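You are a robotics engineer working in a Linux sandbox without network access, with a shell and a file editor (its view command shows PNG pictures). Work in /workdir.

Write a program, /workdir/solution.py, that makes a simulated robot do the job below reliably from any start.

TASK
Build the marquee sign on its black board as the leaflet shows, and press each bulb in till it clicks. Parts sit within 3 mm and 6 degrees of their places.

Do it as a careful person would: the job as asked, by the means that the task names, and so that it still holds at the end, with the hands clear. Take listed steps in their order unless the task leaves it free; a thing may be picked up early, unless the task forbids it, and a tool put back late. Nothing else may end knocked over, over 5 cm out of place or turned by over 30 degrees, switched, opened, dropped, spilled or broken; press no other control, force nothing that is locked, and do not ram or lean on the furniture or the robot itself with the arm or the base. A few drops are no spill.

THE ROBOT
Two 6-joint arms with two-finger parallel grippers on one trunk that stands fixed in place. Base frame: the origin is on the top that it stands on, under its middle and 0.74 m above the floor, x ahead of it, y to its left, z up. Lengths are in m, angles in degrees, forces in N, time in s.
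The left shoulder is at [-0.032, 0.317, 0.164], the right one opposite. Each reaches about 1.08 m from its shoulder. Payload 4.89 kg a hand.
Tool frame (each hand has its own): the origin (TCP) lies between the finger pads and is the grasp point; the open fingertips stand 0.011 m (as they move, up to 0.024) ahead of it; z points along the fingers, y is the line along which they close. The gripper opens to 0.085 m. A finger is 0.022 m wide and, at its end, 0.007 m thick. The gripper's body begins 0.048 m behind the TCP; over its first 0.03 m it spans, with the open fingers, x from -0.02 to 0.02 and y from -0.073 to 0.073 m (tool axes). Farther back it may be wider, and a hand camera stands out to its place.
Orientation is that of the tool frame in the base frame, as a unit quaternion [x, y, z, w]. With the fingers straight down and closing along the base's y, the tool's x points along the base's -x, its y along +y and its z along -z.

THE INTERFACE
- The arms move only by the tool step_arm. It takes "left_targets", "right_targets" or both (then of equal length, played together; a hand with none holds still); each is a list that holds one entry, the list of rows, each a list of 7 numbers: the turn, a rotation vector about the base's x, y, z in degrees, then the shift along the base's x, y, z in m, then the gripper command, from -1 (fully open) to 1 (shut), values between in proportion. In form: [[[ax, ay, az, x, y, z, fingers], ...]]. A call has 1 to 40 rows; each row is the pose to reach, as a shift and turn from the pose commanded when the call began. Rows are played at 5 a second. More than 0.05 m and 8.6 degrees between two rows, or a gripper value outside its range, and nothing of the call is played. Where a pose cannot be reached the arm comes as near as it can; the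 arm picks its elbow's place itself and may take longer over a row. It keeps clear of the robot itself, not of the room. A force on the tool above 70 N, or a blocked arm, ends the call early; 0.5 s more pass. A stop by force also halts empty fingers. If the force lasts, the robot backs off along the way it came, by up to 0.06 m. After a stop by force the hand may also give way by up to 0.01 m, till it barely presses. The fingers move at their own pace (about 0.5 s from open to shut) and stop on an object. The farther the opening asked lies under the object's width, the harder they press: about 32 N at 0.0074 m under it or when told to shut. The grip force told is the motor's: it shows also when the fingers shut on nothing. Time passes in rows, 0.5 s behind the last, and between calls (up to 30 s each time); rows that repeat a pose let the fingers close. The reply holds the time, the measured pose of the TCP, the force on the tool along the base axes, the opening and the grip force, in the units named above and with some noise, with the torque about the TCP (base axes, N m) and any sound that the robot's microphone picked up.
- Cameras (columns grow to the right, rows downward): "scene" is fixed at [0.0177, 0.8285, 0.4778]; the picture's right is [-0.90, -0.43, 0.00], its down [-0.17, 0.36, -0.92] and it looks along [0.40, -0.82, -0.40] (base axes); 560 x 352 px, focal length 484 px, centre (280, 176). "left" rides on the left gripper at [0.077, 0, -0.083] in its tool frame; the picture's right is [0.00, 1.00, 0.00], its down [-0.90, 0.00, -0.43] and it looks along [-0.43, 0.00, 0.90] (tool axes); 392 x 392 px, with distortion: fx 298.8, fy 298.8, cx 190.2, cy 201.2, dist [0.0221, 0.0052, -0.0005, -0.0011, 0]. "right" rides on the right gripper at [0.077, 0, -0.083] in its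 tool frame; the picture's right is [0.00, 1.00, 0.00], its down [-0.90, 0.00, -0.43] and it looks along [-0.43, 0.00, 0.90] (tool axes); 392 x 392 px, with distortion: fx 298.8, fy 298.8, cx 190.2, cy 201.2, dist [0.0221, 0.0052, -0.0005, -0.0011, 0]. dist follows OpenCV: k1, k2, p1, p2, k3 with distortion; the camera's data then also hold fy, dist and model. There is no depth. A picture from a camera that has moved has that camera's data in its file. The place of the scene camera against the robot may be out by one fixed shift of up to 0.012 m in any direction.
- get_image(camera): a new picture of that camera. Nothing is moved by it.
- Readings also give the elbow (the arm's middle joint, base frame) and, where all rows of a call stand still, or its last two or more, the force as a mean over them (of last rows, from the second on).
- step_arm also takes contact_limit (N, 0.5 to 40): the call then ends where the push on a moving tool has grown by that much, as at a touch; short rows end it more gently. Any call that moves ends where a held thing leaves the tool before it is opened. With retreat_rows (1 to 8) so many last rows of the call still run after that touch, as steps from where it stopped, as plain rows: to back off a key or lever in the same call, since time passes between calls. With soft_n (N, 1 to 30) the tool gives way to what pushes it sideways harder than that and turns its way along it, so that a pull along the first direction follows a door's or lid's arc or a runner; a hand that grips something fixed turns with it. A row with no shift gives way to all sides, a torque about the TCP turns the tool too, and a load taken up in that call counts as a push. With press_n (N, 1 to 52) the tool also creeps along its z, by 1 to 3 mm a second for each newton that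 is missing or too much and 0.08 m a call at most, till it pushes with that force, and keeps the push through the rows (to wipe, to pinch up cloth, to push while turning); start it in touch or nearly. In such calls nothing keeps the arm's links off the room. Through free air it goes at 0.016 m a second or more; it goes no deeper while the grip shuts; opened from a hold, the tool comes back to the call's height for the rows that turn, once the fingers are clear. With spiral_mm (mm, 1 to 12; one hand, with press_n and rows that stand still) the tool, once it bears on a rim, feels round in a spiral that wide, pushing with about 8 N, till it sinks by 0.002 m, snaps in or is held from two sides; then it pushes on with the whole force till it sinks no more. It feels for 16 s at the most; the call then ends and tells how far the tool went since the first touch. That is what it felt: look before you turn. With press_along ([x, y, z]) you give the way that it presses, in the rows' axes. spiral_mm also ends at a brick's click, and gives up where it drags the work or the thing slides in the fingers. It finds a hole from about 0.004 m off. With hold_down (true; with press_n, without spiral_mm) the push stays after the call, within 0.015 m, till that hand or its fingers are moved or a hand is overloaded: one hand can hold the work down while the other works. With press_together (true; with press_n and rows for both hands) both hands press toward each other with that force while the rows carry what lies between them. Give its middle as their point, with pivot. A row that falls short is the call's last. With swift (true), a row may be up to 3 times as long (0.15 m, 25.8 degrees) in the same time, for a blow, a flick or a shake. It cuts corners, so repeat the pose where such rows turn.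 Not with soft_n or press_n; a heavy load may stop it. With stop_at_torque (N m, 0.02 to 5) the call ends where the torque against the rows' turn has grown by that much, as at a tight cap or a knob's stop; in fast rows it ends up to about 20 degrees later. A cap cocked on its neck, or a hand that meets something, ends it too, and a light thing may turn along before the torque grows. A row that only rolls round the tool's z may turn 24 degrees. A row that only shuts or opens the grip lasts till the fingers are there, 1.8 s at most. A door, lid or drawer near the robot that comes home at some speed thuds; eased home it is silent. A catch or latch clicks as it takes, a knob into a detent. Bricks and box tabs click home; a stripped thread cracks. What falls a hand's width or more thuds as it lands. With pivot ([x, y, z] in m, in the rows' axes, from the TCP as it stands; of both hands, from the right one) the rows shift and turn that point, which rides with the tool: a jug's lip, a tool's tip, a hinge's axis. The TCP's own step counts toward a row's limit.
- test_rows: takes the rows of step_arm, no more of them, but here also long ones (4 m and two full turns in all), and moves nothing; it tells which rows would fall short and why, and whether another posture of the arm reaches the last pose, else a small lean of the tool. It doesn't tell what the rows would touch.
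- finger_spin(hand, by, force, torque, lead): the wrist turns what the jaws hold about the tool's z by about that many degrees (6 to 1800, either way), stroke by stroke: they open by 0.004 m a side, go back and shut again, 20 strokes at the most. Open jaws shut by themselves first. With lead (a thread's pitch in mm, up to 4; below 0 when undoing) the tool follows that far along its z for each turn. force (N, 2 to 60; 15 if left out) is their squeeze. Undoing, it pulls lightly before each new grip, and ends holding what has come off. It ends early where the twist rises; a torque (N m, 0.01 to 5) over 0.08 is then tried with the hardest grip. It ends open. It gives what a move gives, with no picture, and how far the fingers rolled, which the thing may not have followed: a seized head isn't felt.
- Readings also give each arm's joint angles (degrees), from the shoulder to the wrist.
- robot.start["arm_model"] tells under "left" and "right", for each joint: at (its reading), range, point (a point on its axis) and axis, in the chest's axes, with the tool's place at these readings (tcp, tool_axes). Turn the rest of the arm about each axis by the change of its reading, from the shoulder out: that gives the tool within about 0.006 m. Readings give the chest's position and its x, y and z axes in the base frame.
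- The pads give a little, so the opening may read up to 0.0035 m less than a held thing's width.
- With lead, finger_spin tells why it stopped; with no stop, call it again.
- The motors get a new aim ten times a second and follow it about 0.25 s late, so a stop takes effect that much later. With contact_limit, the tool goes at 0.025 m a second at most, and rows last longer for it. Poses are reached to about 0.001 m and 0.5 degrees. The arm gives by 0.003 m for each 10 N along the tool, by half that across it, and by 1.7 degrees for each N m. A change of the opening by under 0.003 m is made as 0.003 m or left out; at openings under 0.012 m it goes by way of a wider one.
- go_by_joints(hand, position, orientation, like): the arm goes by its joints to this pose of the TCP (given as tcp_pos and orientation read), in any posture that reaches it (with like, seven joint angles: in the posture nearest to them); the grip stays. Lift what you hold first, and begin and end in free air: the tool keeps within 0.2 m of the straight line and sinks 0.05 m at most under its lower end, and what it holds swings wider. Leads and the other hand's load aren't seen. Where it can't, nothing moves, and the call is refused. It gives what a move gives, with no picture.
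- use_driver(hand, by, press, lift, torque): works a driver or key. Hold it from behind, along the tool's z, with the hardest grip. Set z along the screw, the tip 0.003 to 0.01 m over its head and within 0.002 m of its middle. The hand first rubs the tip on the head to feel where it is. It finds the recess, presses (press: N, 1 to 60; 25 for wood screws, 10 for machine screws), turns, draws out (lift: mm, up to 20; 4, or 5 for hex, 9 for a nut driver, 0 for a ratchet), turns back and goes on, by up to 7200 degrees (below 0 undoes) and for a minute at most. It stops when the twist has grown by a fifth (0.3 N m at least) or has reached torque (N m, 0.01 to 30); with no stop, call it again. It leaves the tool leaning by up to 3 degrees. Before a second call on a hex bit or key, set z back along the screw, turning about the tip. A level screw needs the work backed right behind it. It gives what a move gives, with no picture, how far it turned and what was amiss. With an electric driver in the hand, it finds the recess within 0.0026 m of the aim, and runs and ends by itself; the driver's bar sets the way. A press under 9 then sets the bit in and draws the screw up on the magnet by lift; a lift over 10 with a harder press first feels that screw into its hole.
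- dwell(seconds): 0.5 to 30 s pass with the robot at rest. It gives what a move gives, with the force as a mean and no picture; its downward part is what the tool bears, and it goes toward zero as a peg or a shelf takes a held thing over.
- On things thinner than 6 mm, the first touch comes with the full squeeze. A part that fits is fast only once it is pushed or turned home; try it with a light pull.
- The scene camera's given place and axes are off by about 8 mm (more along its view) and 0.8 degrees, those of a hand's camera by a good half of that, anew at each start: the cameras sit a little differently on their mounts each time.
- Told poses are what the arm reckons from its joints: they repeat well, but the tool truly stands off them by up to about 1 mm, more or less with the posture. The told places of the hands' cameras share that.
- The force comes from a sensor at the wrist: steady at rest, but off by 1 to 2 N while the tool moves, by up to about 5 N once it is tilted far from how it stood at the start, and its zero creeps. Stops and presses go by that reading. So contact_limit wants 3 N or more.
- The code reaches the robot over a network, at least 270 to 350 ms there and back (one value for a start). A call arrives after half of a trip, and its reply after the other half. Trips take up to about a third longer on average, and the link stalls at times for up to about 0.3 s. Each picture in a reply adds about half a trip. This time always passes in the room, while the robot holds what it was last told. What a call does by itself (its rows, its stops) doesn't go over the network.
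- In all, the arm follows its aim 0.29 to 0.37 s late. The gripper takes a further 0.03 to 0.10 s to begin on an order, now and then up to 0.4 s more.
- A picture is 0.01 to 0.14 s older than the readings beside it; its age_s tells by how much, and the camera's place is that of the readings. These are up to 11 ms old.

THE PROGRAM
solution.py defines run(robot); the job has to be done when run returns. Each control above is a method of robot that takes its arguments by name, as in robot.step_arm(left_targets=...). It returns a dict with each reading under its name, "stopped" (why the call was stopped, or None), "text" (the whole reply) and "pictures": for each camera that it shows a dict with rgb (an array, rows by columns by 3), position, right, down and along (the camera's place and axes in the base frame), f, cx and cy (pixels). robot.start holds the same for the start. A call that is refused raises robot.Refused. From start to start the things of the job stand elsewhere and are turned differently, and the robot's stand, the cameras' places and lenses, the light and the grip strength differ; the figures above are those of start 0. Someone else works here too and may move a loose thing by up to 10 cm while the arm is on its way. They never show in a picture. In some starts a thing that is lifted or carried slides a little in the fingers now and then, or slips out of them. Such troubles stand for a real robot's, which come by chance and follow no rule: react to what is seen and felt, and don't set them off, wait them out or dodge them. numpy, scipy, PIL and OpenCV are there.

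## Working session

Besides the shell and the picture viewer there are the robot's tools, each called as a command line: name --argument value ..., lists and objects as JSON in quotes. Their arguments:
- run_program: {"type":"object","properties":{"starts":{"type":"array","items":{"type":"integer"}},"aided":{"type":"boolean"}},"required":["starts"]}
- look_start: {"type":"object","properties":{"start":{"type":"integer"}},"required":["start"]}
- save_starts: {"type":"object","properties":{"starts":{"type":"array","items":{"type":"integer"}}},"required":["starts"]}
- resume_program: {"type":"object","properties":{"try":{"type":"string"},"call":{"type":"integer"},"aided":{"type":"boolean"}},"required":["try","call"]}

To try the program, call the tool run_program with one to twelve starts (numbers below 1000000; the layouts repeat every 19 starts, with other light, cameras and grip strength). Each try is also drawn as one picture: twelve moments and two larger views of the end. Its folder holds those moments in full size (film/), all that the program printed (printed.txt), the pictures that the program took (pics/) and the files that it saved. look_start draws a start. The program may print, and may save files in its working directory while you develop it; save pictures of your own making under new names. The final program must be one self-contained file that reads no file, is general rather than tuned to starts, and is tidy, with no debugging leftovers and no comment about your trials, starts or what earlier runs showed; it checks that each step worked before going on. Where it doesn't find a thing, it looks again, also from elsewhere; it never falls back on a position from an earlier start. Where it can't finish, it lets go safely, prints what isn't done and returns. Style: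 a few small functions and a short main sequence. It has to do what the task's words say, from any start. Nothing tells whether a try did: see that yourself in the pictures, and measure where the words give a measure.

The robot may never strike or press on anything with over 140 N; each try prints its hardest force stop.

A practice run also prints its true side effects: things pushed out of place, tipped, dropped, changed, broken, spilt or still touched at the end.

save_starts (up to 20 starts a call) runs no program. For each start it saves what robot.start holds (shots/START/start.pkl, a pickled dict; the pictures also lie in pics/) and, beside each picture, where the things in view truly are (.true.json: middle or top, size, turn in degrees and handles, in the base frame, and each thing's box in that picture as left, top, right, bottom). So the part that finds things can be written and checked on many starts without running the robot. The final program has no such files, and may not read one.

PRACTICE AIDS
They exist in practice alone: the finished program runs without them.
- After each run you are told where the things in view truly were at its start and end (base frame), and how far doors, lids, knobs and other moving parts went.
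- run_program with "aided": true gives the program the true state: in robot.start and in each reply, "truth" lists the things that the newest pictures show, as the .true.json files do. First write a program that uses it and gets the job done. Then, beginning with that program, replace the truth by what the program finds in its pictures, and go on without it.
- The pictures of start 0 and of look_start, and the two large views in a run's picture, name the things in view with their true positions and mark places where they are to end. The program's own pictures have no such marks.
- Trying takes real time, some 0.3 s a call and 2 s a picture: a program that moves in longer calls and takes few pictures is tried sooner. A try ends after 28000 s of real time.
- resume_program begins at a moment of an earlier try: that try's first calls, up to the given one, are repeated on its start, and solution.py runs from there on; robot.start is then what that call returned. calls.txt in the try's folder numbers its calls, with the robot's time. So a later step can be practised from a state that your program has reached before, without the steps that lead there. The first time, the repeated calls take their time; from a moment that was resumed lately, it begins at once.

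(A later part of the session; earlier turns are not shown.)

View /workdir/tmp/v.png

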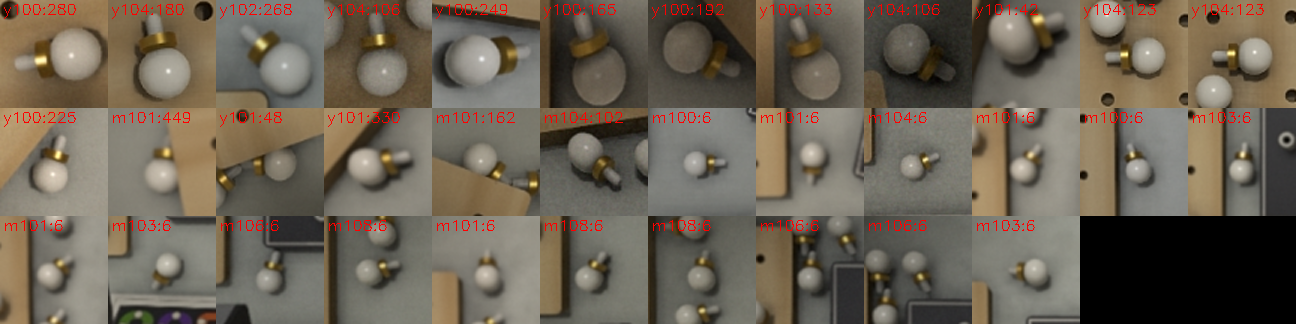

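```bash
cd /workdir && cat build.sh && wc -l parts/*.py && cat parts/e_job.py
```

```text
#!/bin/bash
cd /workdir
cat parts/a_geom.py parts/b_vision.py parts/c_arm.py parts/d_bench.py > lib.py
cat lib.py parts/${1:-e_job.py} parts/z_dev.py > solution.py
python3 -c "import ast;ast.parse(open('solution.py').read())" && wc -l solution.py
cat lib.py parts/e_job.py > tmp/job.py
  299 parts/a_geom.py
  211 parts/b_vision.py
  185 parts/c_arm.py
  236 parts/d_bench.py
  340 parts/e_job.py
    9 parts/e_test.py
   68 parts/z_dev.py
 1348 total
# ---------------------------------------------------------------- grips

Plan = namedtuple("Plan", "ease arm thing grip width spare")      # the grip is the tool's pose in the thing's frame


def pinches(frames, width, reach, aside=0.0):
    """Grips that point down the frames' z and close along their y, with the tips that far past their origins."""
    return np.array(frames) @ DOWN @ frame(aside, 0, reach - fingertip(width)), width


def letter_grips(letter):
    """Grips on an O's side walls or on the B's middle bar, in two kinds: upright and leaning."""
    spots = [frame(x, yaw=90) for x in (-0.03375, 0.03375)] if letter.round else [frame()]
    return [[pinches([spot @ frame(0, 0, -0.005, yaw, lean) for spot in spots for yaw in (0, 180) for lean in leans],
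                     0.029 if letter.round else 0.025, 0.006)] for leans in ((0,), (-28, -14, 14, 28))]


def slanted_grips(upright):
    """Grips on the globe from which the hand's camera sees the stem, so that the bulb can go into a post."""
    yaws = range(0, 360, 20) if upright else [0]
    return [pinches([frame(yaw=yaw, pitch=-35) for yaw in yaws], 2 * GLOBE, 0.0066, 0.0034)]


def slanted(plan):
    return plan.grip[2, 2] < -0.7


def overhead_grips():
    """Grips from above on a lying bulb, in four kinds: on the globe, square on other parts, askew, and leaning."""
    kinds = [{}, {}, {}, {}]
    for yaw, aside in itertools.product(range(0, 180, 12), np.arange(-0.036, 0.037, 0.004)):
        pads = frame(yaw=yaw) @ frame(aside)
        points = put(inverse(pads), Bulb.outline)[:, :2]
        inner, outer = (points[np.abs(points[:, 0]) < half] for half in (0.008, 0.012))
        if len(inner) > 20 and np.ptp(outer[:, 1]) < np.ptp(inner[:, 1]) + 0.0005:
            near, far = (inner[np.abs(inner[:, 1] - end(inner[:, 1])) < 0.0003].mean(0) for end in (min, max))
            skew, width = np.abs(far - near)
            centred = frame(pitch=-LYING) @ pads @ frame(y=(near[1] + far[1]) / 2)
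            frames = [(2 if skew > 0.1 * width else int(abs(width - 2 * GLOBE) > 0.001), centred)]
            if 0.02 < width < 0.033 and abs(near[0] + far[0]) < 0.006:
                frames += [(3, centred @ frame(pitch=lean) @ frame(z=0.004)) for lean in (-40, -25, 25, 40)]
            for kind, pose in frames if skew < 0.5 * width else ():
                kinds[kind].setdefault(round(width, 3), []).extend([pose, pose @ frame(yaw=180)])
    return [[pinches(frames, width, 0.008) for width, frames in kind.items()] for kind in kinds]


def ease(bench, arm, thing, tools, width, spare):
    """How easily a hand gets into and out of tool poses round a thing; 0 where it cannot."""
    blocks = bench.blocks(but=thing)
    rooms = np.array([arm.room(tools, width, blocks)] + [arm.room(tools @ frame(z=-back), width + spare, blocks)
                                                         for back in (0, 0.007, 0.014, 0.025, 0.045)])
    failures = np.array([sum(close_to(tool, failed, 0.008, 20) for failed in bench.failed) for tool in tools])
    eases = (np.minimum(rooms, spare / 2).mean(0) - 1e-4 * bench.effort(arm, tools)) * 0.6 ** failures
    return np.where(rooms.min(0) > 0.0012, eases, 0)


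def plan_grip(bench, thing, grips, homes=()):
    """The easiest way to take a thing that also lets it be put at one of its homes, or None."""
    plans = []
    for arm, (poses, width), spare in itertools.product(bench.arms, grips, (0.012, 0.006)):
        eases = ease(bench, arm, thing, thing.pose @ poses, width, spare)
        if len(homes):
            eases = np.minimum(eases, np.max([ease(bench, arm, thing, home @ poses, width, spare)
                                              for home in homes], axis=0))
        plans += [Plan(value, arm, thing, pose, width, spare) for value, pose in zip(eases, poses) if value > 0]
    misses = dict.fromkeys(bench.arms, 0)
    for plan in sorted(plans, key=lambda plan: -plan.ease):
        if misses[plan.arm] < 6 and bench.ways(plan.arm, thing.pose @ plan.grip @ frame(z=-0.045)):
            return plan
        misses[plan.arm] += 1
    return None


def choose(bench, choices, homes=()):
    """Of things with a kind of grips each, the plan for the first that is easy enough, else for the easiest."""
    plans = []
    for plan in filter(None, (plan_grip(bench, thing, grips, homes) for thing, grips in choices)):
        if plan.ease > (0.0025 if slanted(plan) else 0.0035):
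            return plan
        plans.append(plan)
    return max(plans, key=lambda plan: plan.ease, default=None)


def plan_bulb(bench, bulbs):
    """The bulb to take next and how: if possible in a slanted grip, else from above, to lay it down elsewhere."""
    bulbs = sorted(bulbs, key=lambda bulb: -bulb.pose[2, 3])
    return choose(bench, [(bulb, slanted_grips(bulb.upright)) for bulb in bulbs]
                  + [(bulb, grips) for grips in overhead_grips() for bulb in bulbs if not bulb.upright])


# ---------------------------------------------------------------- taking, bringing and letting go

def take(bench, plan, view):
    """Take a thing that a view has just shown, after a second look from close by."""
    _, arm, thing, grip, width, spare = plan
    bench.failed.append(thing.pose @ grip)
    if view.arm is not arm:
        view = bench.look_at(thing.pose[:3, 3], 0.22, [arm])
    bench.travel(arm, thing.pose @ grip @ frame(z=-0.045), width + spare)
    match = refit(thing, thing.pose, [view, bench.look(arm)], thing.play, (6, 4, 3, 2))
    if match.share < 0.45:
        raise Retry(f"the {thing.name} is no longer where it was")
    thing.pose, goal = match.pose, match.pose @ grip
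    arm.touch(goal @ frame(z=-0.032), goal, 5)
    if close_to(arm.pose, goal, 0.003, 3):
        arm.set_fingers(0.0)
    if arm.opening or not -0.0045 < arm.gap - width < 0.003:
        arm.set_fingers(width + spare)
        arm.go(goal @ frame(z=-0.045))
        raise Retry(f"the fingers did not get hold of the {thing.name}")
    arm.thing, arm.held = thing, inverse(arm.pose) @ thing.pose
    arm.go(raised(arm.pose, 0.03))
    arm.check_hold()
    bench.failed.pop()


def easiest(bench, arm, places, bonus=0.0):
    """Of several places for what a hand holds, the one where it is easiest to let go."""
    tools = places @ inverse(arm.held)
    eases = ease(bench, arm, arm.thing, tools, arm.gap, 0.01)
    for best in np.argsort(-(eases + bonus)):
        if eases[best] > 0 and bench.ways(arm, raised(tools[best], 0.05)):
            return places[best]
    raise Retry(f"there is no room to put the {arm.thing.name}")


def bring(bench, arm, homes, clear):
    """Bring what a hand holds over a home on the board, by what its camera shows of both.

    It ends that far above the home. Gives the tool's pose with the thing at home.
    """
    home = inverse(bench.board.pose) @ easiest(bench, arm, bench.board.pose @ homes)
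    bench.travel(arm, raised(bench.board.pose @ home @ inverse(arm.held), 0.05))
    for _ in range(3):
        arm.check_hold()
        view = bench.look(arm)
        held = refit(arm.thing, arm.pose @ arm.held, [view], arm.thing.slip, (16, 10, 6, 3, 2))
        hiding = [put_balls(held.pose, arm.thing.balls)] + [put_balls(bench.board.seat(post), Bulb.balls[:2])
                                                            for post in bench.board.filled]
        board = fit(bench.board, bench.board.pose, [view.without(np.vstack(hiding))],
                    np.array([0.002, 0.002, 0.002, 0.005, 0.005, 0.01]), (6, 4, 3, 2))
        if held.share < 0.4:
            raise Retry(f"the {arm.thing.name} does not show in the hand as it should")
        if board.count > 40 and board.share < 0.3:
            raise Retry("the board is no longer where it was")
        if board.count > 100 and board.share > 0.6:
            bench.place(bench.board, board.pose)
        arm.held = inverse(arm.pose) @ held.pose
        goal = board.pose @ home @ inverse(arm.held)
        if close_to(arm.pose, raised(goal, clear), 0.004, 4):
            break
        if arm.touch(raised(goal, clear + 0.015), raised(goal, clear), 6):
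            raise Retry("the hand met something over the board")
    return goal


def let_go(arm):
    arm.set_fingers(arm.gap + 0.01)
    arm.thing.pose, arm.thing = arm.pose @ arm.held, None
    arm.go(arm.pose @ frame(z=-0.035))


def free_places(bench, bulb):
    """Places to lay a bulb on and beside the rack, and how easily a slanted grip takes it from there."""
    spots = [(x, y, LOW) for x in (-0.058, 0, 0.058) for y in (-0.029, 0.029)] + [
        (x, y, LOW - PLATE) for x in (-0.17, 0, 0.17) for y in (-0.14, 0, 0.14) if x or y]
    places = bench.rack.pose @ np.array([frame(*spot, yaw, LYING) for spot in spots for yaw in range(0, 360, 30)])
    places = places[room_over(put_balls(places, Bulb.balls), bench.blocks(but=bulb)) > -0.002]
    (grip, width), = slanted_grips(upright=False)
    eases = np.max([ease(bench, arm, bulb, places @ grip, width, 0.012) for arm in bench.arms], axis=0)
    return places, eases + 0.001 * (places[:, 2, 3] > PLATE)


def lay_down(bench, arm):
    """Lay a letter back where it was taken, or a bulb where there is room round it."""
    thing = arm.thing
    places, bonus = free_places(bench, thing) if isinstance(thing, Bulb) else (thing.pose[None], 0.0)
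    goal = easiest(bench, arm, raised(places, 0.003), bonus) @ inverse(arm.held)
    bench.travel(arm, raised(goal, 0.05))
    arm.touch(raised(goal, 0.017), raised(goal, -0.006), 4)
    let_go(arm)
    if isinstance(thing, Bulb):
        bench.bulbs[bench.bulbs.index(thing)] = Bulb(thing.pose)


def empty_hands(bench):
    """Lay down what a hand still holds. What it has lost is taken to lie below it."""
    for arm in bench.arms:
        if arm.thing and arm.gap > 0.003:
            arm.go(raised(arm.pose, 0.03))
            lay_down(bench, arm)
        elif arm.thing:
            bench.bulbs = [bulb for bulb in bench.bulbs if bulb is not arm.thing]
            arm.thing.pose, arm.thing = flattened(arm.pose @ arm.held, 0.03), None


def recover(bench):
    empty_hands(bench)
    for part in (bench.board, bench.rack):
        bench.spot_bulbs(bench.inspect(part, 0.33))


# ---------------------------------------------------------------- the job

def sits(bench, letter):
    """Whether a letter lies flat on the board at its place, by a new look."""
    bench.track(bench.board, bench.inspect(letter, 0.24))
    return any(close_to(letter.pose, bench.board.pose @ home, 0.003, 4) for home in letter.homes)


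def set_letter(bench, letter):
    view = bench.inspect(letter, 0.2)
    plan = choose(bench, [(letter, grips) for grips in letter_grips(letter)], bench.board.pose @ letter.homes)
    if plan is None:
        raise Retry(f"no hand can take the {letter.name}")
    take(bench, plan, view)
    arm = plan.arm
    goal = bring(bench, arm, letter.homes, POST + 0.007)
    arm.touch(raised(goal, POST + 0.004), raised(goal, -0.002), 8)
    if arm.above(goal) > 0.001:
        arm.press(12, soft_n=3)
    if arm.above(goal) > POST - 0.004:
        arm.press(12, spiral_mm=4)
    arm.check_hold()
    if arm.above(goal) > 0.006:
        raise Retry(f"the {letter.name} did not go over its posts")
    let_go(arm)
    if not sits(bench, letter):
        raise Retry(f"the {letter.name} does not sit right")
    bench.mounted.append(letter)


def fetch_bulb(bench):
    """Take a bulb in a slanted grip. Gives the arm that holds it."""
    search = bench.lookouts(0.3, bench.rack.pose[:3, 3])
    for _ in range(2 * len(LOOKOUTS)):
        strays = [bulb for bulb in bench.bulbs if bench.board.covers(bulb.pose[:3, 3])]
        plan = plan_bulb(bench, strays) or plan_bulb(bench, bench.bulbs)
        spot = plan.thing.pose[:3, 3] if plan else np.inf
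        view = bench.look_at(spot, 0.22) if plan else next(search, None)
        if view is None:
            break
        if not bench.track(bench.rack, view):
            continue
        bench.spot_bulbs(view)
        plan = plan_bulb(bench, [bulb for bulb in bench.bulbs if norm(bulb.pose[:3, 3] - spot) < 0.03])
        if plan:
            take(bench, plan, view)
            arm = plan.arm
            arm.thing.upright, arm.held = False, arm.held @ frame(yaw=bearing(plan.grip[:2, 2]))
            if slanted(plan):
                return arm
            lay_down(bench, arm)
    raise Retry("no bulb is to be found where a hand can take it")


def enter_bore(arm, goal):
    """Set the stem into its post. If it bears on the rim, try along the line of sight, which the picture tells least."""
    clear = STEM - COLLAR + 0.004
    sight = unit((goal @ arm.held - goal @ CAMERA)[:3, 3] * (1, 1, 0))
    for miss in (0, 0.003, -0.003, 0.0055, -0.0055):
        aim = frame(*miss * sight) @ goal
        arm.touch(raised(aim, clear), raised(aim, 0.004), 4)
        arm.press(12)
        arm.check_hold()
        if -0.003 < arm.above(goal) < 0.007:
            return
        arm.go(raised(aim, clear))
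    raise Retry("the stem did not find its post")


def press_home(arm, goal, tries):
    """Press till the bulb clicks. A tilted one will not, so each try is a force with a step ahead and one aside."""
    for force, ahead, aside in tries:
        if not arm.clicked:
            arm.press(force, frame(*ahead * np.cross(goal[:3, 1], UP) + aside * goal[:3, 1]) @ goal)


def push_on_globe(bench, post):
    """Feel with the shut fingertips whether a bulb stands in a post, and if so, press it home."""
    bulb = Bulb(bench.board.seat(post))
    plan = plan_grip(bench, bulb, [pinches([frame(yaw=yaw) for yaw in range(0, 360, 30)], 0.0, -GLOBE - 0.01)])
    if plan is None:
        raise Retry("no hand can press the bulb")
    arm, goal = plan.arm, raised(bulb.pose @ plan.grip, -0.01)
    bench.travel(arm, raised(goal, 0.045), 0.0)
    arm.clicked = False
    standing = arm.touch(raised(goal, 0.015), raised(goal, -0.004), 4)
    if arm.above(goal) > 0.0015:
        press_home(arm, goal, [(30, 0, 0), (30, 0.002, 0), (30, 0, 0.002), (30, -0.002, 0), (30, 0, -0.002)])
    proud = arm.above(goal) > 0.0015 and not arm.clicked
    arm.go(raised(goal, 0.045))
    if proud:
        raise Retry("the bulb does not go home")
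    return standing


def set_bulb(bench, post):
    if post in bench.board.filled:
        if push_on_globe(bench, post):
            return
        bench.board.filled.remove(post)
    arm = fetch_bulb(bench)
    homes = np.array([frame(*POSTS[post] + COLLAR * UP, yaw) for yaw in range(0, 360, 15)])
    goal = bring(bench, arm, homes, STEM - COLLAR + 0.007)
    bench.board.filled.append(post)
    arm.clicked = False
    enter_bore(arm, goal)
    press_home(arm, goal, [(19, 0, 0), (23, 0, 0), (21, 0.0016, 0), (21, -0.0016, 0)])
    bench.bulbs.remove(arm.thing)
    let_go(arm)
    if not arm.clicked:
        raise Retry("the bulb did not click")


def withdraw(bench):
    """Set down what is still held and take both hands up and away."""
    with contextlib.suppress(Retry):
        empty_hands(bench)
    for arm in (bench.active, bench.other(bench.active)):
        if arm.thing:
            arm.touch(arm.pose, raised(arm.pose, -arm.pose[2, 3]), 4)
            let_go(arm)
        with contextlib.suppress(Retry):
            bench.travel(arm, arm.rests[0], WIDE)


def run(robot):
    bench = Bench(robot)
    try:
        survey(bench)
        for letter in bench.letters:
            attempt(bench, set_letter, letter, recover)
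        for post in range(len(POSTS)):
            attempt(bench, set_bulb, post, recover)
        print("The sign is built.")
    except GiveUp as trouble:
        letters, bulbs = len(bench.letters) - len(bench.mounted), len(POSTS) - len(bench.board.filled)
        print(f"Not done, as {trouble}: {letters} letters and {bulbs} bulbs are left.")
    withdraw(bench)
```

```bash
cd /workdir && cat parts/d_bench.py parts/z_dev.py
```

```text
# ---------------------------------------------------------------- the bench: what is where, and how to get there

# The table, and the foot and the leaning pole of the robot's mast.
FIXED = [(frame(), 9.0, 9.0, 0.0), (frame(-0.03, 0, 0.1), 0.08, 0.03, 0.02), (frame(-0.17, 0, 0.75, 0, -15), 0, 0, 0.03)]
LOOKOUTS = [(0.38, 0.3), (0.4, 0.0), (0.38, -0.3), (0.22, 0.15), (0.22, -0.15), (0.55, 0.15), (0.55, -0.15),
            (0.3, 0.5), (0.3, -0.5), (0.6, 0.45), (0.6, -0.45)]


class Bench:
    def __init__(self, robot):
        self.robot = robot
        self.arms = [Arm(robot, "left"), Arm(robot, "right")]
        self.active = self.arms[0]
        self.board, self.rack, self.leaflet = Board(), Rack(), Leaflet()
        self.letters = [Letter(colour) for colour in PLACES]
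        self.bulbs = []           # those that are not in the sign yet
        self.mounted = []         # the letters on the board
        self.failed = []          # tool poses in which a grip has failed

    def other(self, arm):
        return self.arms[arm is self.arms[0]]

    def blocks(self, but=None):
        """Everything that is in the way; until the leaflet is found, all that is as low or as far as it."""
        if self.leaflet.pose is None:
            return FIXED + [(frame(z=0.28), 9.0, 9.0, 0.0), (frame(0.66, pitch=-90), 9.0, 9.0, 0.0)]
        blocks = FIXED + [(frame(*arm.base[:2]), 0.0, 0.0, 0.078) for arm in self.arms]
        for thing in (self.leaflet, self.board, self.rack, *self.letters, *self.bulbs):
            if thing.pose is not None and thing not in (but, self.arms[0].thing, self.arms[1].thing):
                blocks += thing.blocks()
        bare = [post for post in range(len(POSTS)) if self.letters[post // 4] not in (but, *self.mounted)]
        blocks += [(self.board.pose @ frame(*POSTS[post]), 0.007, 0.007, 0.0) for post in bare]
        return blocks + [(self.board.seat(post), 0.0, 0.0, GLOBE) for post in self.board.filled]

    def route(self, arm, start, goal, waiting, below=0.0):
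        """A free way up, across and down between two tool poses, or None.

        The other hand is at the waiting pose meanwhile. At the goal, the hand may go on to sink by below.
        """
        if start is goal:
            return []
        blocks, others = self.blocks(), self.other(arm).balls(waiting[None])[0]

        def apart(*poses):
            return room_between(arm.balls(np.array(poses)), others).min()

        if not apart(goal, raised(goal, -below), raised(goal, -below) @ frame(z=-0.04)) > 0.035:
            return None
        for height in (0.0, 0.11, 0.15, 0.2, 0.26, 0.33, 0.4):
            across = arm.swing(*(raised(pose, max(height - pose[2, 3], 0)) for pose in (start, goal)))
            rooms = arm.room(across, max(arm.opening, arm.gap), blocks, arm.load)
            escape = rooms[0] - 0.004 + 0.004 * np.arange(len(rooms)) if rooms[0] < 0.012 and height > 0.1 else 1
            if (rooms >= np.minimum(escape, 0.012)).all() and rooms[-1] >= 0.012:
                way = np.concatenate([line(start, across[0]), across[1:], line(across[-1], goal)])
                if apart(*way) > min(0.025, apart(start) - 0.003):
                    return way
        return None

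    def ways(self, arm, goal, below=0.05):
        """Three ways or None: for an arm to make room, for the other to make room, and on to the goal."""
        other = self.other(arm)
        for detour, rest in itertools.product((arm.pose, arm.rests[0]), (other.pose, *other.rests)):
            legs = ((arm, detour, goal, rest, below), (other, other.pose, rest, detour),
                    (arm, arm.pose, detour, other.pose))
            ways = list(itertools.takewhile(lambda way: way is not None, (self.route(*leg) for leg in legs)))
            if len(ways) == 3:
                return ways[::-1]
        return None

    def travel(self, arm, goal, opening=None, below=0.05):
        ways = self.ways(arm, goal, below)
        if ways is None:
            raise Retry("there is no free way")
        self.active = arm
        stopped = arm.follow(ways[0]) or self.other(arm).follow(ways[1]) or arm.follow(ways[2], opening)
        if stopped or not close_to(arm.pose, goal, 0.005, 3):
            raise Retry("the hand did not get there")

    def effort(self, arm, tools):
        """How awkward tool poses are for an arm: by its joints' travel, its stretch and a change of arms."""
        stretch = np.abs(norm(tools[:, :2, 3] - arm.base[:2]) - 0.4)
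        return np.abs(arm.solve(tools) - arm.joints).max(1) + 5 * stretch + 1.5 * (arm is not self.active)

    def look(self, arm):
        return View(self.robot.get_image(camera=arm.side)["pictures"][arm.side], arm)

    def look_at(self, point, distance, arms=None, lean=0, yaw=None):
        """Look at a point from above, with the empty hand that gets there most easily."""
        options, blocks = [], self.blocks()
        turns = [(y, p) for y in range(0, 360, 20) for p in (lean, lean + 12, lean - 12, lean + 25)]
        cameras = np.array([frame(*point, y, -p) @ DOWN @ frame(z=-distance) for y, p in turns])
        tools = cameras @ inverse(CAMERA)
        sights = put_balls(cameras, np.array([(0, 0, z, 0.02) for z in np.linspace(0.05, distance, 8)]))
        for arm in arms or [arm for arm in self.arms if not arm.thing]:
            foot = arm.posture(arm.solve(tools))[1]
            free = (arm.room(tools, WIDE, blocks) > 0.015) & (room_between(sights, foot) > 0)
            for (y, p), tool, effort in zip(np.array(turns)[free], tools[free], self.effort(arm, tools[free])):
                wish = 0 if yaw is None else abs((y - yaw + 180) % 360 - 180) / 10
                options.append((wish + abs(p - lean) / 8 + effort, arm, tool))
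        for _, arm, tool in sorted(options, key=lambda option: option[0])[:4]:
            with contextlib.suppress(Retry):
                self.travel(arm, tool, WIDE, below=distance / 3)
                other, foot = self.other(arm), arm.posture(arm.joints[None])[1][0]
                return self.look(arm).without(np.vstack([other.balls(other.pose[None])[0], foot]))
        raise Retry("there is no place to look from")

    def views_of(self, spots, distance, yaw=None):
        """One after the other, views of those spots of the table that can be looked at."""
        for spot in spots:
            with contextlib.suppress(Retry):
                yield self.look_at(np.array([*spot, 0.02]), distance, yaw=yaw)

    def lookouts(self, distance, near=None):
        """Views of the whole table, beginning near a point."""
        if near is None:
            return self.views_of(LOOKOUTS, distance, yaw=0)
        return self.views_of([near[:2], *sorted(LOOKOUTS, key=lambda spot: norm(spot - near[:2]))], distance)

    def find(self, part, views=()):
        """Find a part in the views given, else from more and more places. What may be it gets a look of its own."""
        more = self.lookouts(0.42, None if part.pose is None else part.pose[:3, 3])
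        for views in itertools.chain([views] if views else [], ([view] for view in more)):
            pose = recognise(part, views)
            if pose is None:
                score, rough = locate(part, views)
                closer = self.views_of([rough[:2, 3]] if score > 0.15 else [], 0.36)
                pose = next((recognise(part, [view]) for view in closer), None)
            if pose is not None:
                return self.place(part, pose)
        raise GiveUp(f"the {part.name} is not to be found")

    def place(self, part, pose):
        """Note where a part is. The letters on the board go with it."""
        if part in (self.board, self.rack):
            pose = flattened(pose, part.height)
        for letter in self.mounted if part is self.board else ():
            letter.pose = pose @ inverse(part.pose) @ letter.pose
        part.pose = pose

    def track(self, part, view):
        """Bring a part up to date with a view. Tells whether it is still there; if not, it is found anew."""
        match = fit(part, part.pose, [view])
        if match.count > 60 and match.share < 0.55:
            self.find(part)
            return False
        if match.count > 60:
            self.place(part, match.pose)
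        return True

    def inspect(self, part, distance, arms=None):
        """A close view of a part, which is brought up to date with it."""
        for _ in range(3):
            view = self.look_at(part.pose[:3, 3], distance, arms)
            if self.track(part, view):
                return view
        raise Retry(f"the {part.name} does not show well enough")

    def level(self, point):
        """The height of what a bulb would lie on there."""
        return max([0.0] + [part.pose[2, 3] for part in (self.board, self.rack, *self.letters) if part.covers(point)])

    def spot_bulbs(self, view):
        """Bring the list of bulbs up to date with what a view shows."""
        seen = standing_bulbs(view, self.rack.pose)
        upright = [bulb.pose for bulb in seen] + [self.board.seat(post) for post in self.board.filled]
        collars = view.project(np.array([pose[:3, 3] - 0.015 * UP for pose in upright] + [10 * UP]))
        for pixel in collar_spots(view):
            point = view.on_level(pixel, PLATE + 0.011)
            if norm(collars - pixel).min() / view.focal[0] * norm(point - view.pose[:3, 3]) > 0.016:
                share, bulb = lying_bulb(view, view.on_level(pixel, self.level(point) + LOW - 0.002))
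                if share > 0.55 and all(norm(bulb.pose[:3, 3] - b.pose[:3, 3]) > 0.018 for b in seen):
                    seen.append(bulb)
        for old in self.bulbs:
            same = any(norm(bulb.pose[:3, 3] - old.pose[:3, 3]) < 0.018 for bulb in seen)
            _, share, count = fit(old, old.pose, [view], reaches=(3, 2))
            if not same and (count < 45 or share > 0.35):
                seen.append(old)
        self.bulbs = seen


def calibrate(bench, arm):
    """Find how a hand's camera really sits on its mount, from views of the board from several sides."""
    board, facing = bench.board, bearing(bench.board.pose[:3, 3] - arm.base)
    sightings = []
    for end, turn, lean, distance in ((0.05, 0, 0, 0.34), (0, 80, 20, 0.29), (-0.05, 0, 35, 0.29),
                                      (0, -80, 20, 0.29), (-0.05, -40, 5, 0.34)):
        view = bench.look_at((board.pose @ frame(end))[:3, 3], distance, [arm], lean, facing + turn)
        pose = recognise(board, [view], play=np.array([0.01, 0.01, 0.01, 0.02, 0.02, 0.05]))
        if pose is not None:
            sightings = [s for s in sightings if close_to(pose, s[1], 0.035, 4)] + [(view, pose)]
        if len(sightings) == 4:
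            break
    if len(sightings) < 3:
        raise Retry("the board did not show well enough")
    start = flattened(sightings[-1][1], BOARD)
    shown = [POSTS[view.shows(put(pose, POSTS))] for view, pose in sightings]

    def misses(x):
        mount, place = offset(x[:6]), start @ offset([*x[6:8], 0, 0, 0, x[8]])
        return np.concatenate([x[:6] / 0.02] + [
            (view.project(put(place, posts), view.told @ mount) - view.project(put(pose, posts))).ravel()
            for (view, pose), posts in zip(sightings, shown)])

    best = least_squares(misses, np.zeros(9), x_scale=0.01, loss="soft_l1", f_scale=0.5)
    if np.std(best.fun) > 1.0:
        raise Retry("the views of the board disagree")
    arm.mount, board.pose = offset(best.x[:6]), start @ offset([*best.x[6:8], 0, 0, 0, best.x[8]])


def survey(bench):
    """Find the leaflet and the board, set both cameras right, then find the letters, the rack and the bulbs."""
    for arm in bench.arms:
        arm.go(raised(arm.pose, 0.37 - arm.pose[2, 3]))
    views = list(itertools.islice(bench.lookouts(0.46), 3))
    for part in (bench.board, bench.leaflet):
        bench.find(part, views)
    for arm in (bench.active, bench.other(bench.active)):
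        attempt(bench, calibrate, arm, lambda bench: bench.find(bench.board))
    for part in (bench.leaflet, bench.rack, *bench.letters):
        bench.find(part, views)
    for view in views:
        bench.spot_bulbs(view)


def attempt(bench, step, subject, recovery):
    """Do a step; after a failure, recover and do it again."""
    for failures in range(8):
        try:
            if failures:
                recovery(bench)
            return step(bench, subject)
        except (Retry, bench.robot.Refused) as trouble:
            print(f"Trouble: {trouble}.")
    raise GiveUp("one step failed again and again")




# ---- development wrapper
import pickle, time, traceback, sys
np.set_printoptions(precision=4,suppress=True,linewidth=160)
_L=[]; _R=[None]
def _say(*a):
    _L.append(f'[{len(_R[0].log)}] '+' '.join(str(x) for x in a))
def _p(p): return f'{p[:3,3]} {Rotation.from_matrix(p[:3,:3]).as_euler("ZYX",degrees=True).round(1)}'
class _Rec:
    def __init__(s, robot):
        s._r=robot; s.start=robot.start; s.Refused=robot.Refused; s.log=[]; s.fits=[]
    def __getattr__(s, name):
        def f(**kw):
            if len(s.log)>750: raise RuntimeError('dev cap')
            rep=getattr(s._r,name)(**kw); s.log.append((name,kw,rep))
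            st=str(rep.get('stopped') or '')
            if rep.get('heard') or (st and 'as much as was asked' not in st): _say('   stop:',st[:110],'| heard',rep.get('heard'))
            if 'short by' in rep.get('text',''): _say('   SHORT',[l for l in rep['text'].split('\n') if 'short by' in l][0][-110:])
            return rep
        return f
def _wrap(name,desc):
    g=globals(); f=g[name]
    def w(*a,**k):
        _say(name,desc(*a,**k)); return f(*a,**k)
    g[name]=w
_wrap('take',lambda b,p,v:f'{p.thing.name} {p.arm.side} ease {p.ease:.4f} w {p.width:.4f} sp {p.spare} at {_p(p.thing.pose)} known {len(b.bulbs)}')
_wrap('set_bulb',lambda b,p:p); _wrap('lay_down',lambda b,a:a.side); _wrap('recover',lambda b:''); _wrap('let_go',lambda a:f'{_p(a.pose@a.held)} gap {a.gap}')
_wrap('push_on_globe',lambda b,p:p)
_press=Arm.press
def _pr(s,force,over=None,**o):
    z=s.pose[2,3]; _press(s,force,over,**o); g=sys._getframe(1).f_locals.get('goal')
    _say(f'   press {force} {o or ""} from {(z-g[2,3])*1000:.1f} to {s.above(g)*1000:.1f} lateral {((s.pose-g)[:2,3]*1000).round(1)} gap {s.gap} clicked {s.clicked}')
Arm.press=_pr
_survey=survey
def survey(b):
    _survey(b); _say('survey bulbs',len(b.bulbs),'upright',sum(u.upright for u in b.bulbs))
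    pickle.dump(dict(parts=[p.pose for p in (b.board,b.rack,b.leaflet,*b.letters)],bulbs=[u.pose for u in b.bulbs]),open('survey.pkl','wb'))
_fit=fit
def fit(thing,start,views,play=None,reaches=(8,5,3,2,2)):
    m=_fit(thing,start,views,play,reaches); who=traceback.extract_stack(limit=2)[0].name
    return _note(who,thing,start,m)
_refit=refit
def refit(thing,start,views,play,reaches):
    return _note(traceback.extract_stack(limit=2)[0].name,thing,start,_refit(thing,start,views,play,reaches))
def _note(who,thing,start,m):
    if who in ('take','bring','track','check_sign','seated'):
        s,t=between(start,m.pose); _say(f'   {who} {thing.name} share {m.share:.2f} n {m.count} moved {(s*1000).round(1)} {t.round(1)}')
        _R[0].fits.append((len(_R[0].log),who,thing.name,start,m.pose,m.share,m.count))
    return m
_find=Bench.find
def _f(s,part,views=()):
    _find(s,part,views); _say('find',part.name,_p(part.pose))
Bench.find=_f
_cal=calibrate
def calibrate(b,a):
    _cal(b,a); _say('cal',a.side,_p(a.mount),'board',_p(b.board.pose)); _R[0].fits.append((len(_R[0].log),'cal',a.side,a.mount))
_print=print
def print(*a):
    _say(*a); _print(f'[{len(_R[0].log)}]',*a)
_run=run
def run(robot):
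    r=_R[0]=_Rec(robot); t=time.process_time()
    try: _run(r)
    except Exception: _L.append(traceback.format_exc()); _print(traceback.format_exc()[-500:])
    finally:
        pickle.dump((r.start,r.log),open('log.pkl','wb')); pickle.dump(r.fits,open('fits.pkl','wb')); open('trace.txt','w').write('\n'.join(_L)+'\n')
        _print('cpu',round(time.process_time()-t),'calls',len(r.log),'pics',sum(l[0]=='get_image' for l in r.log))
```

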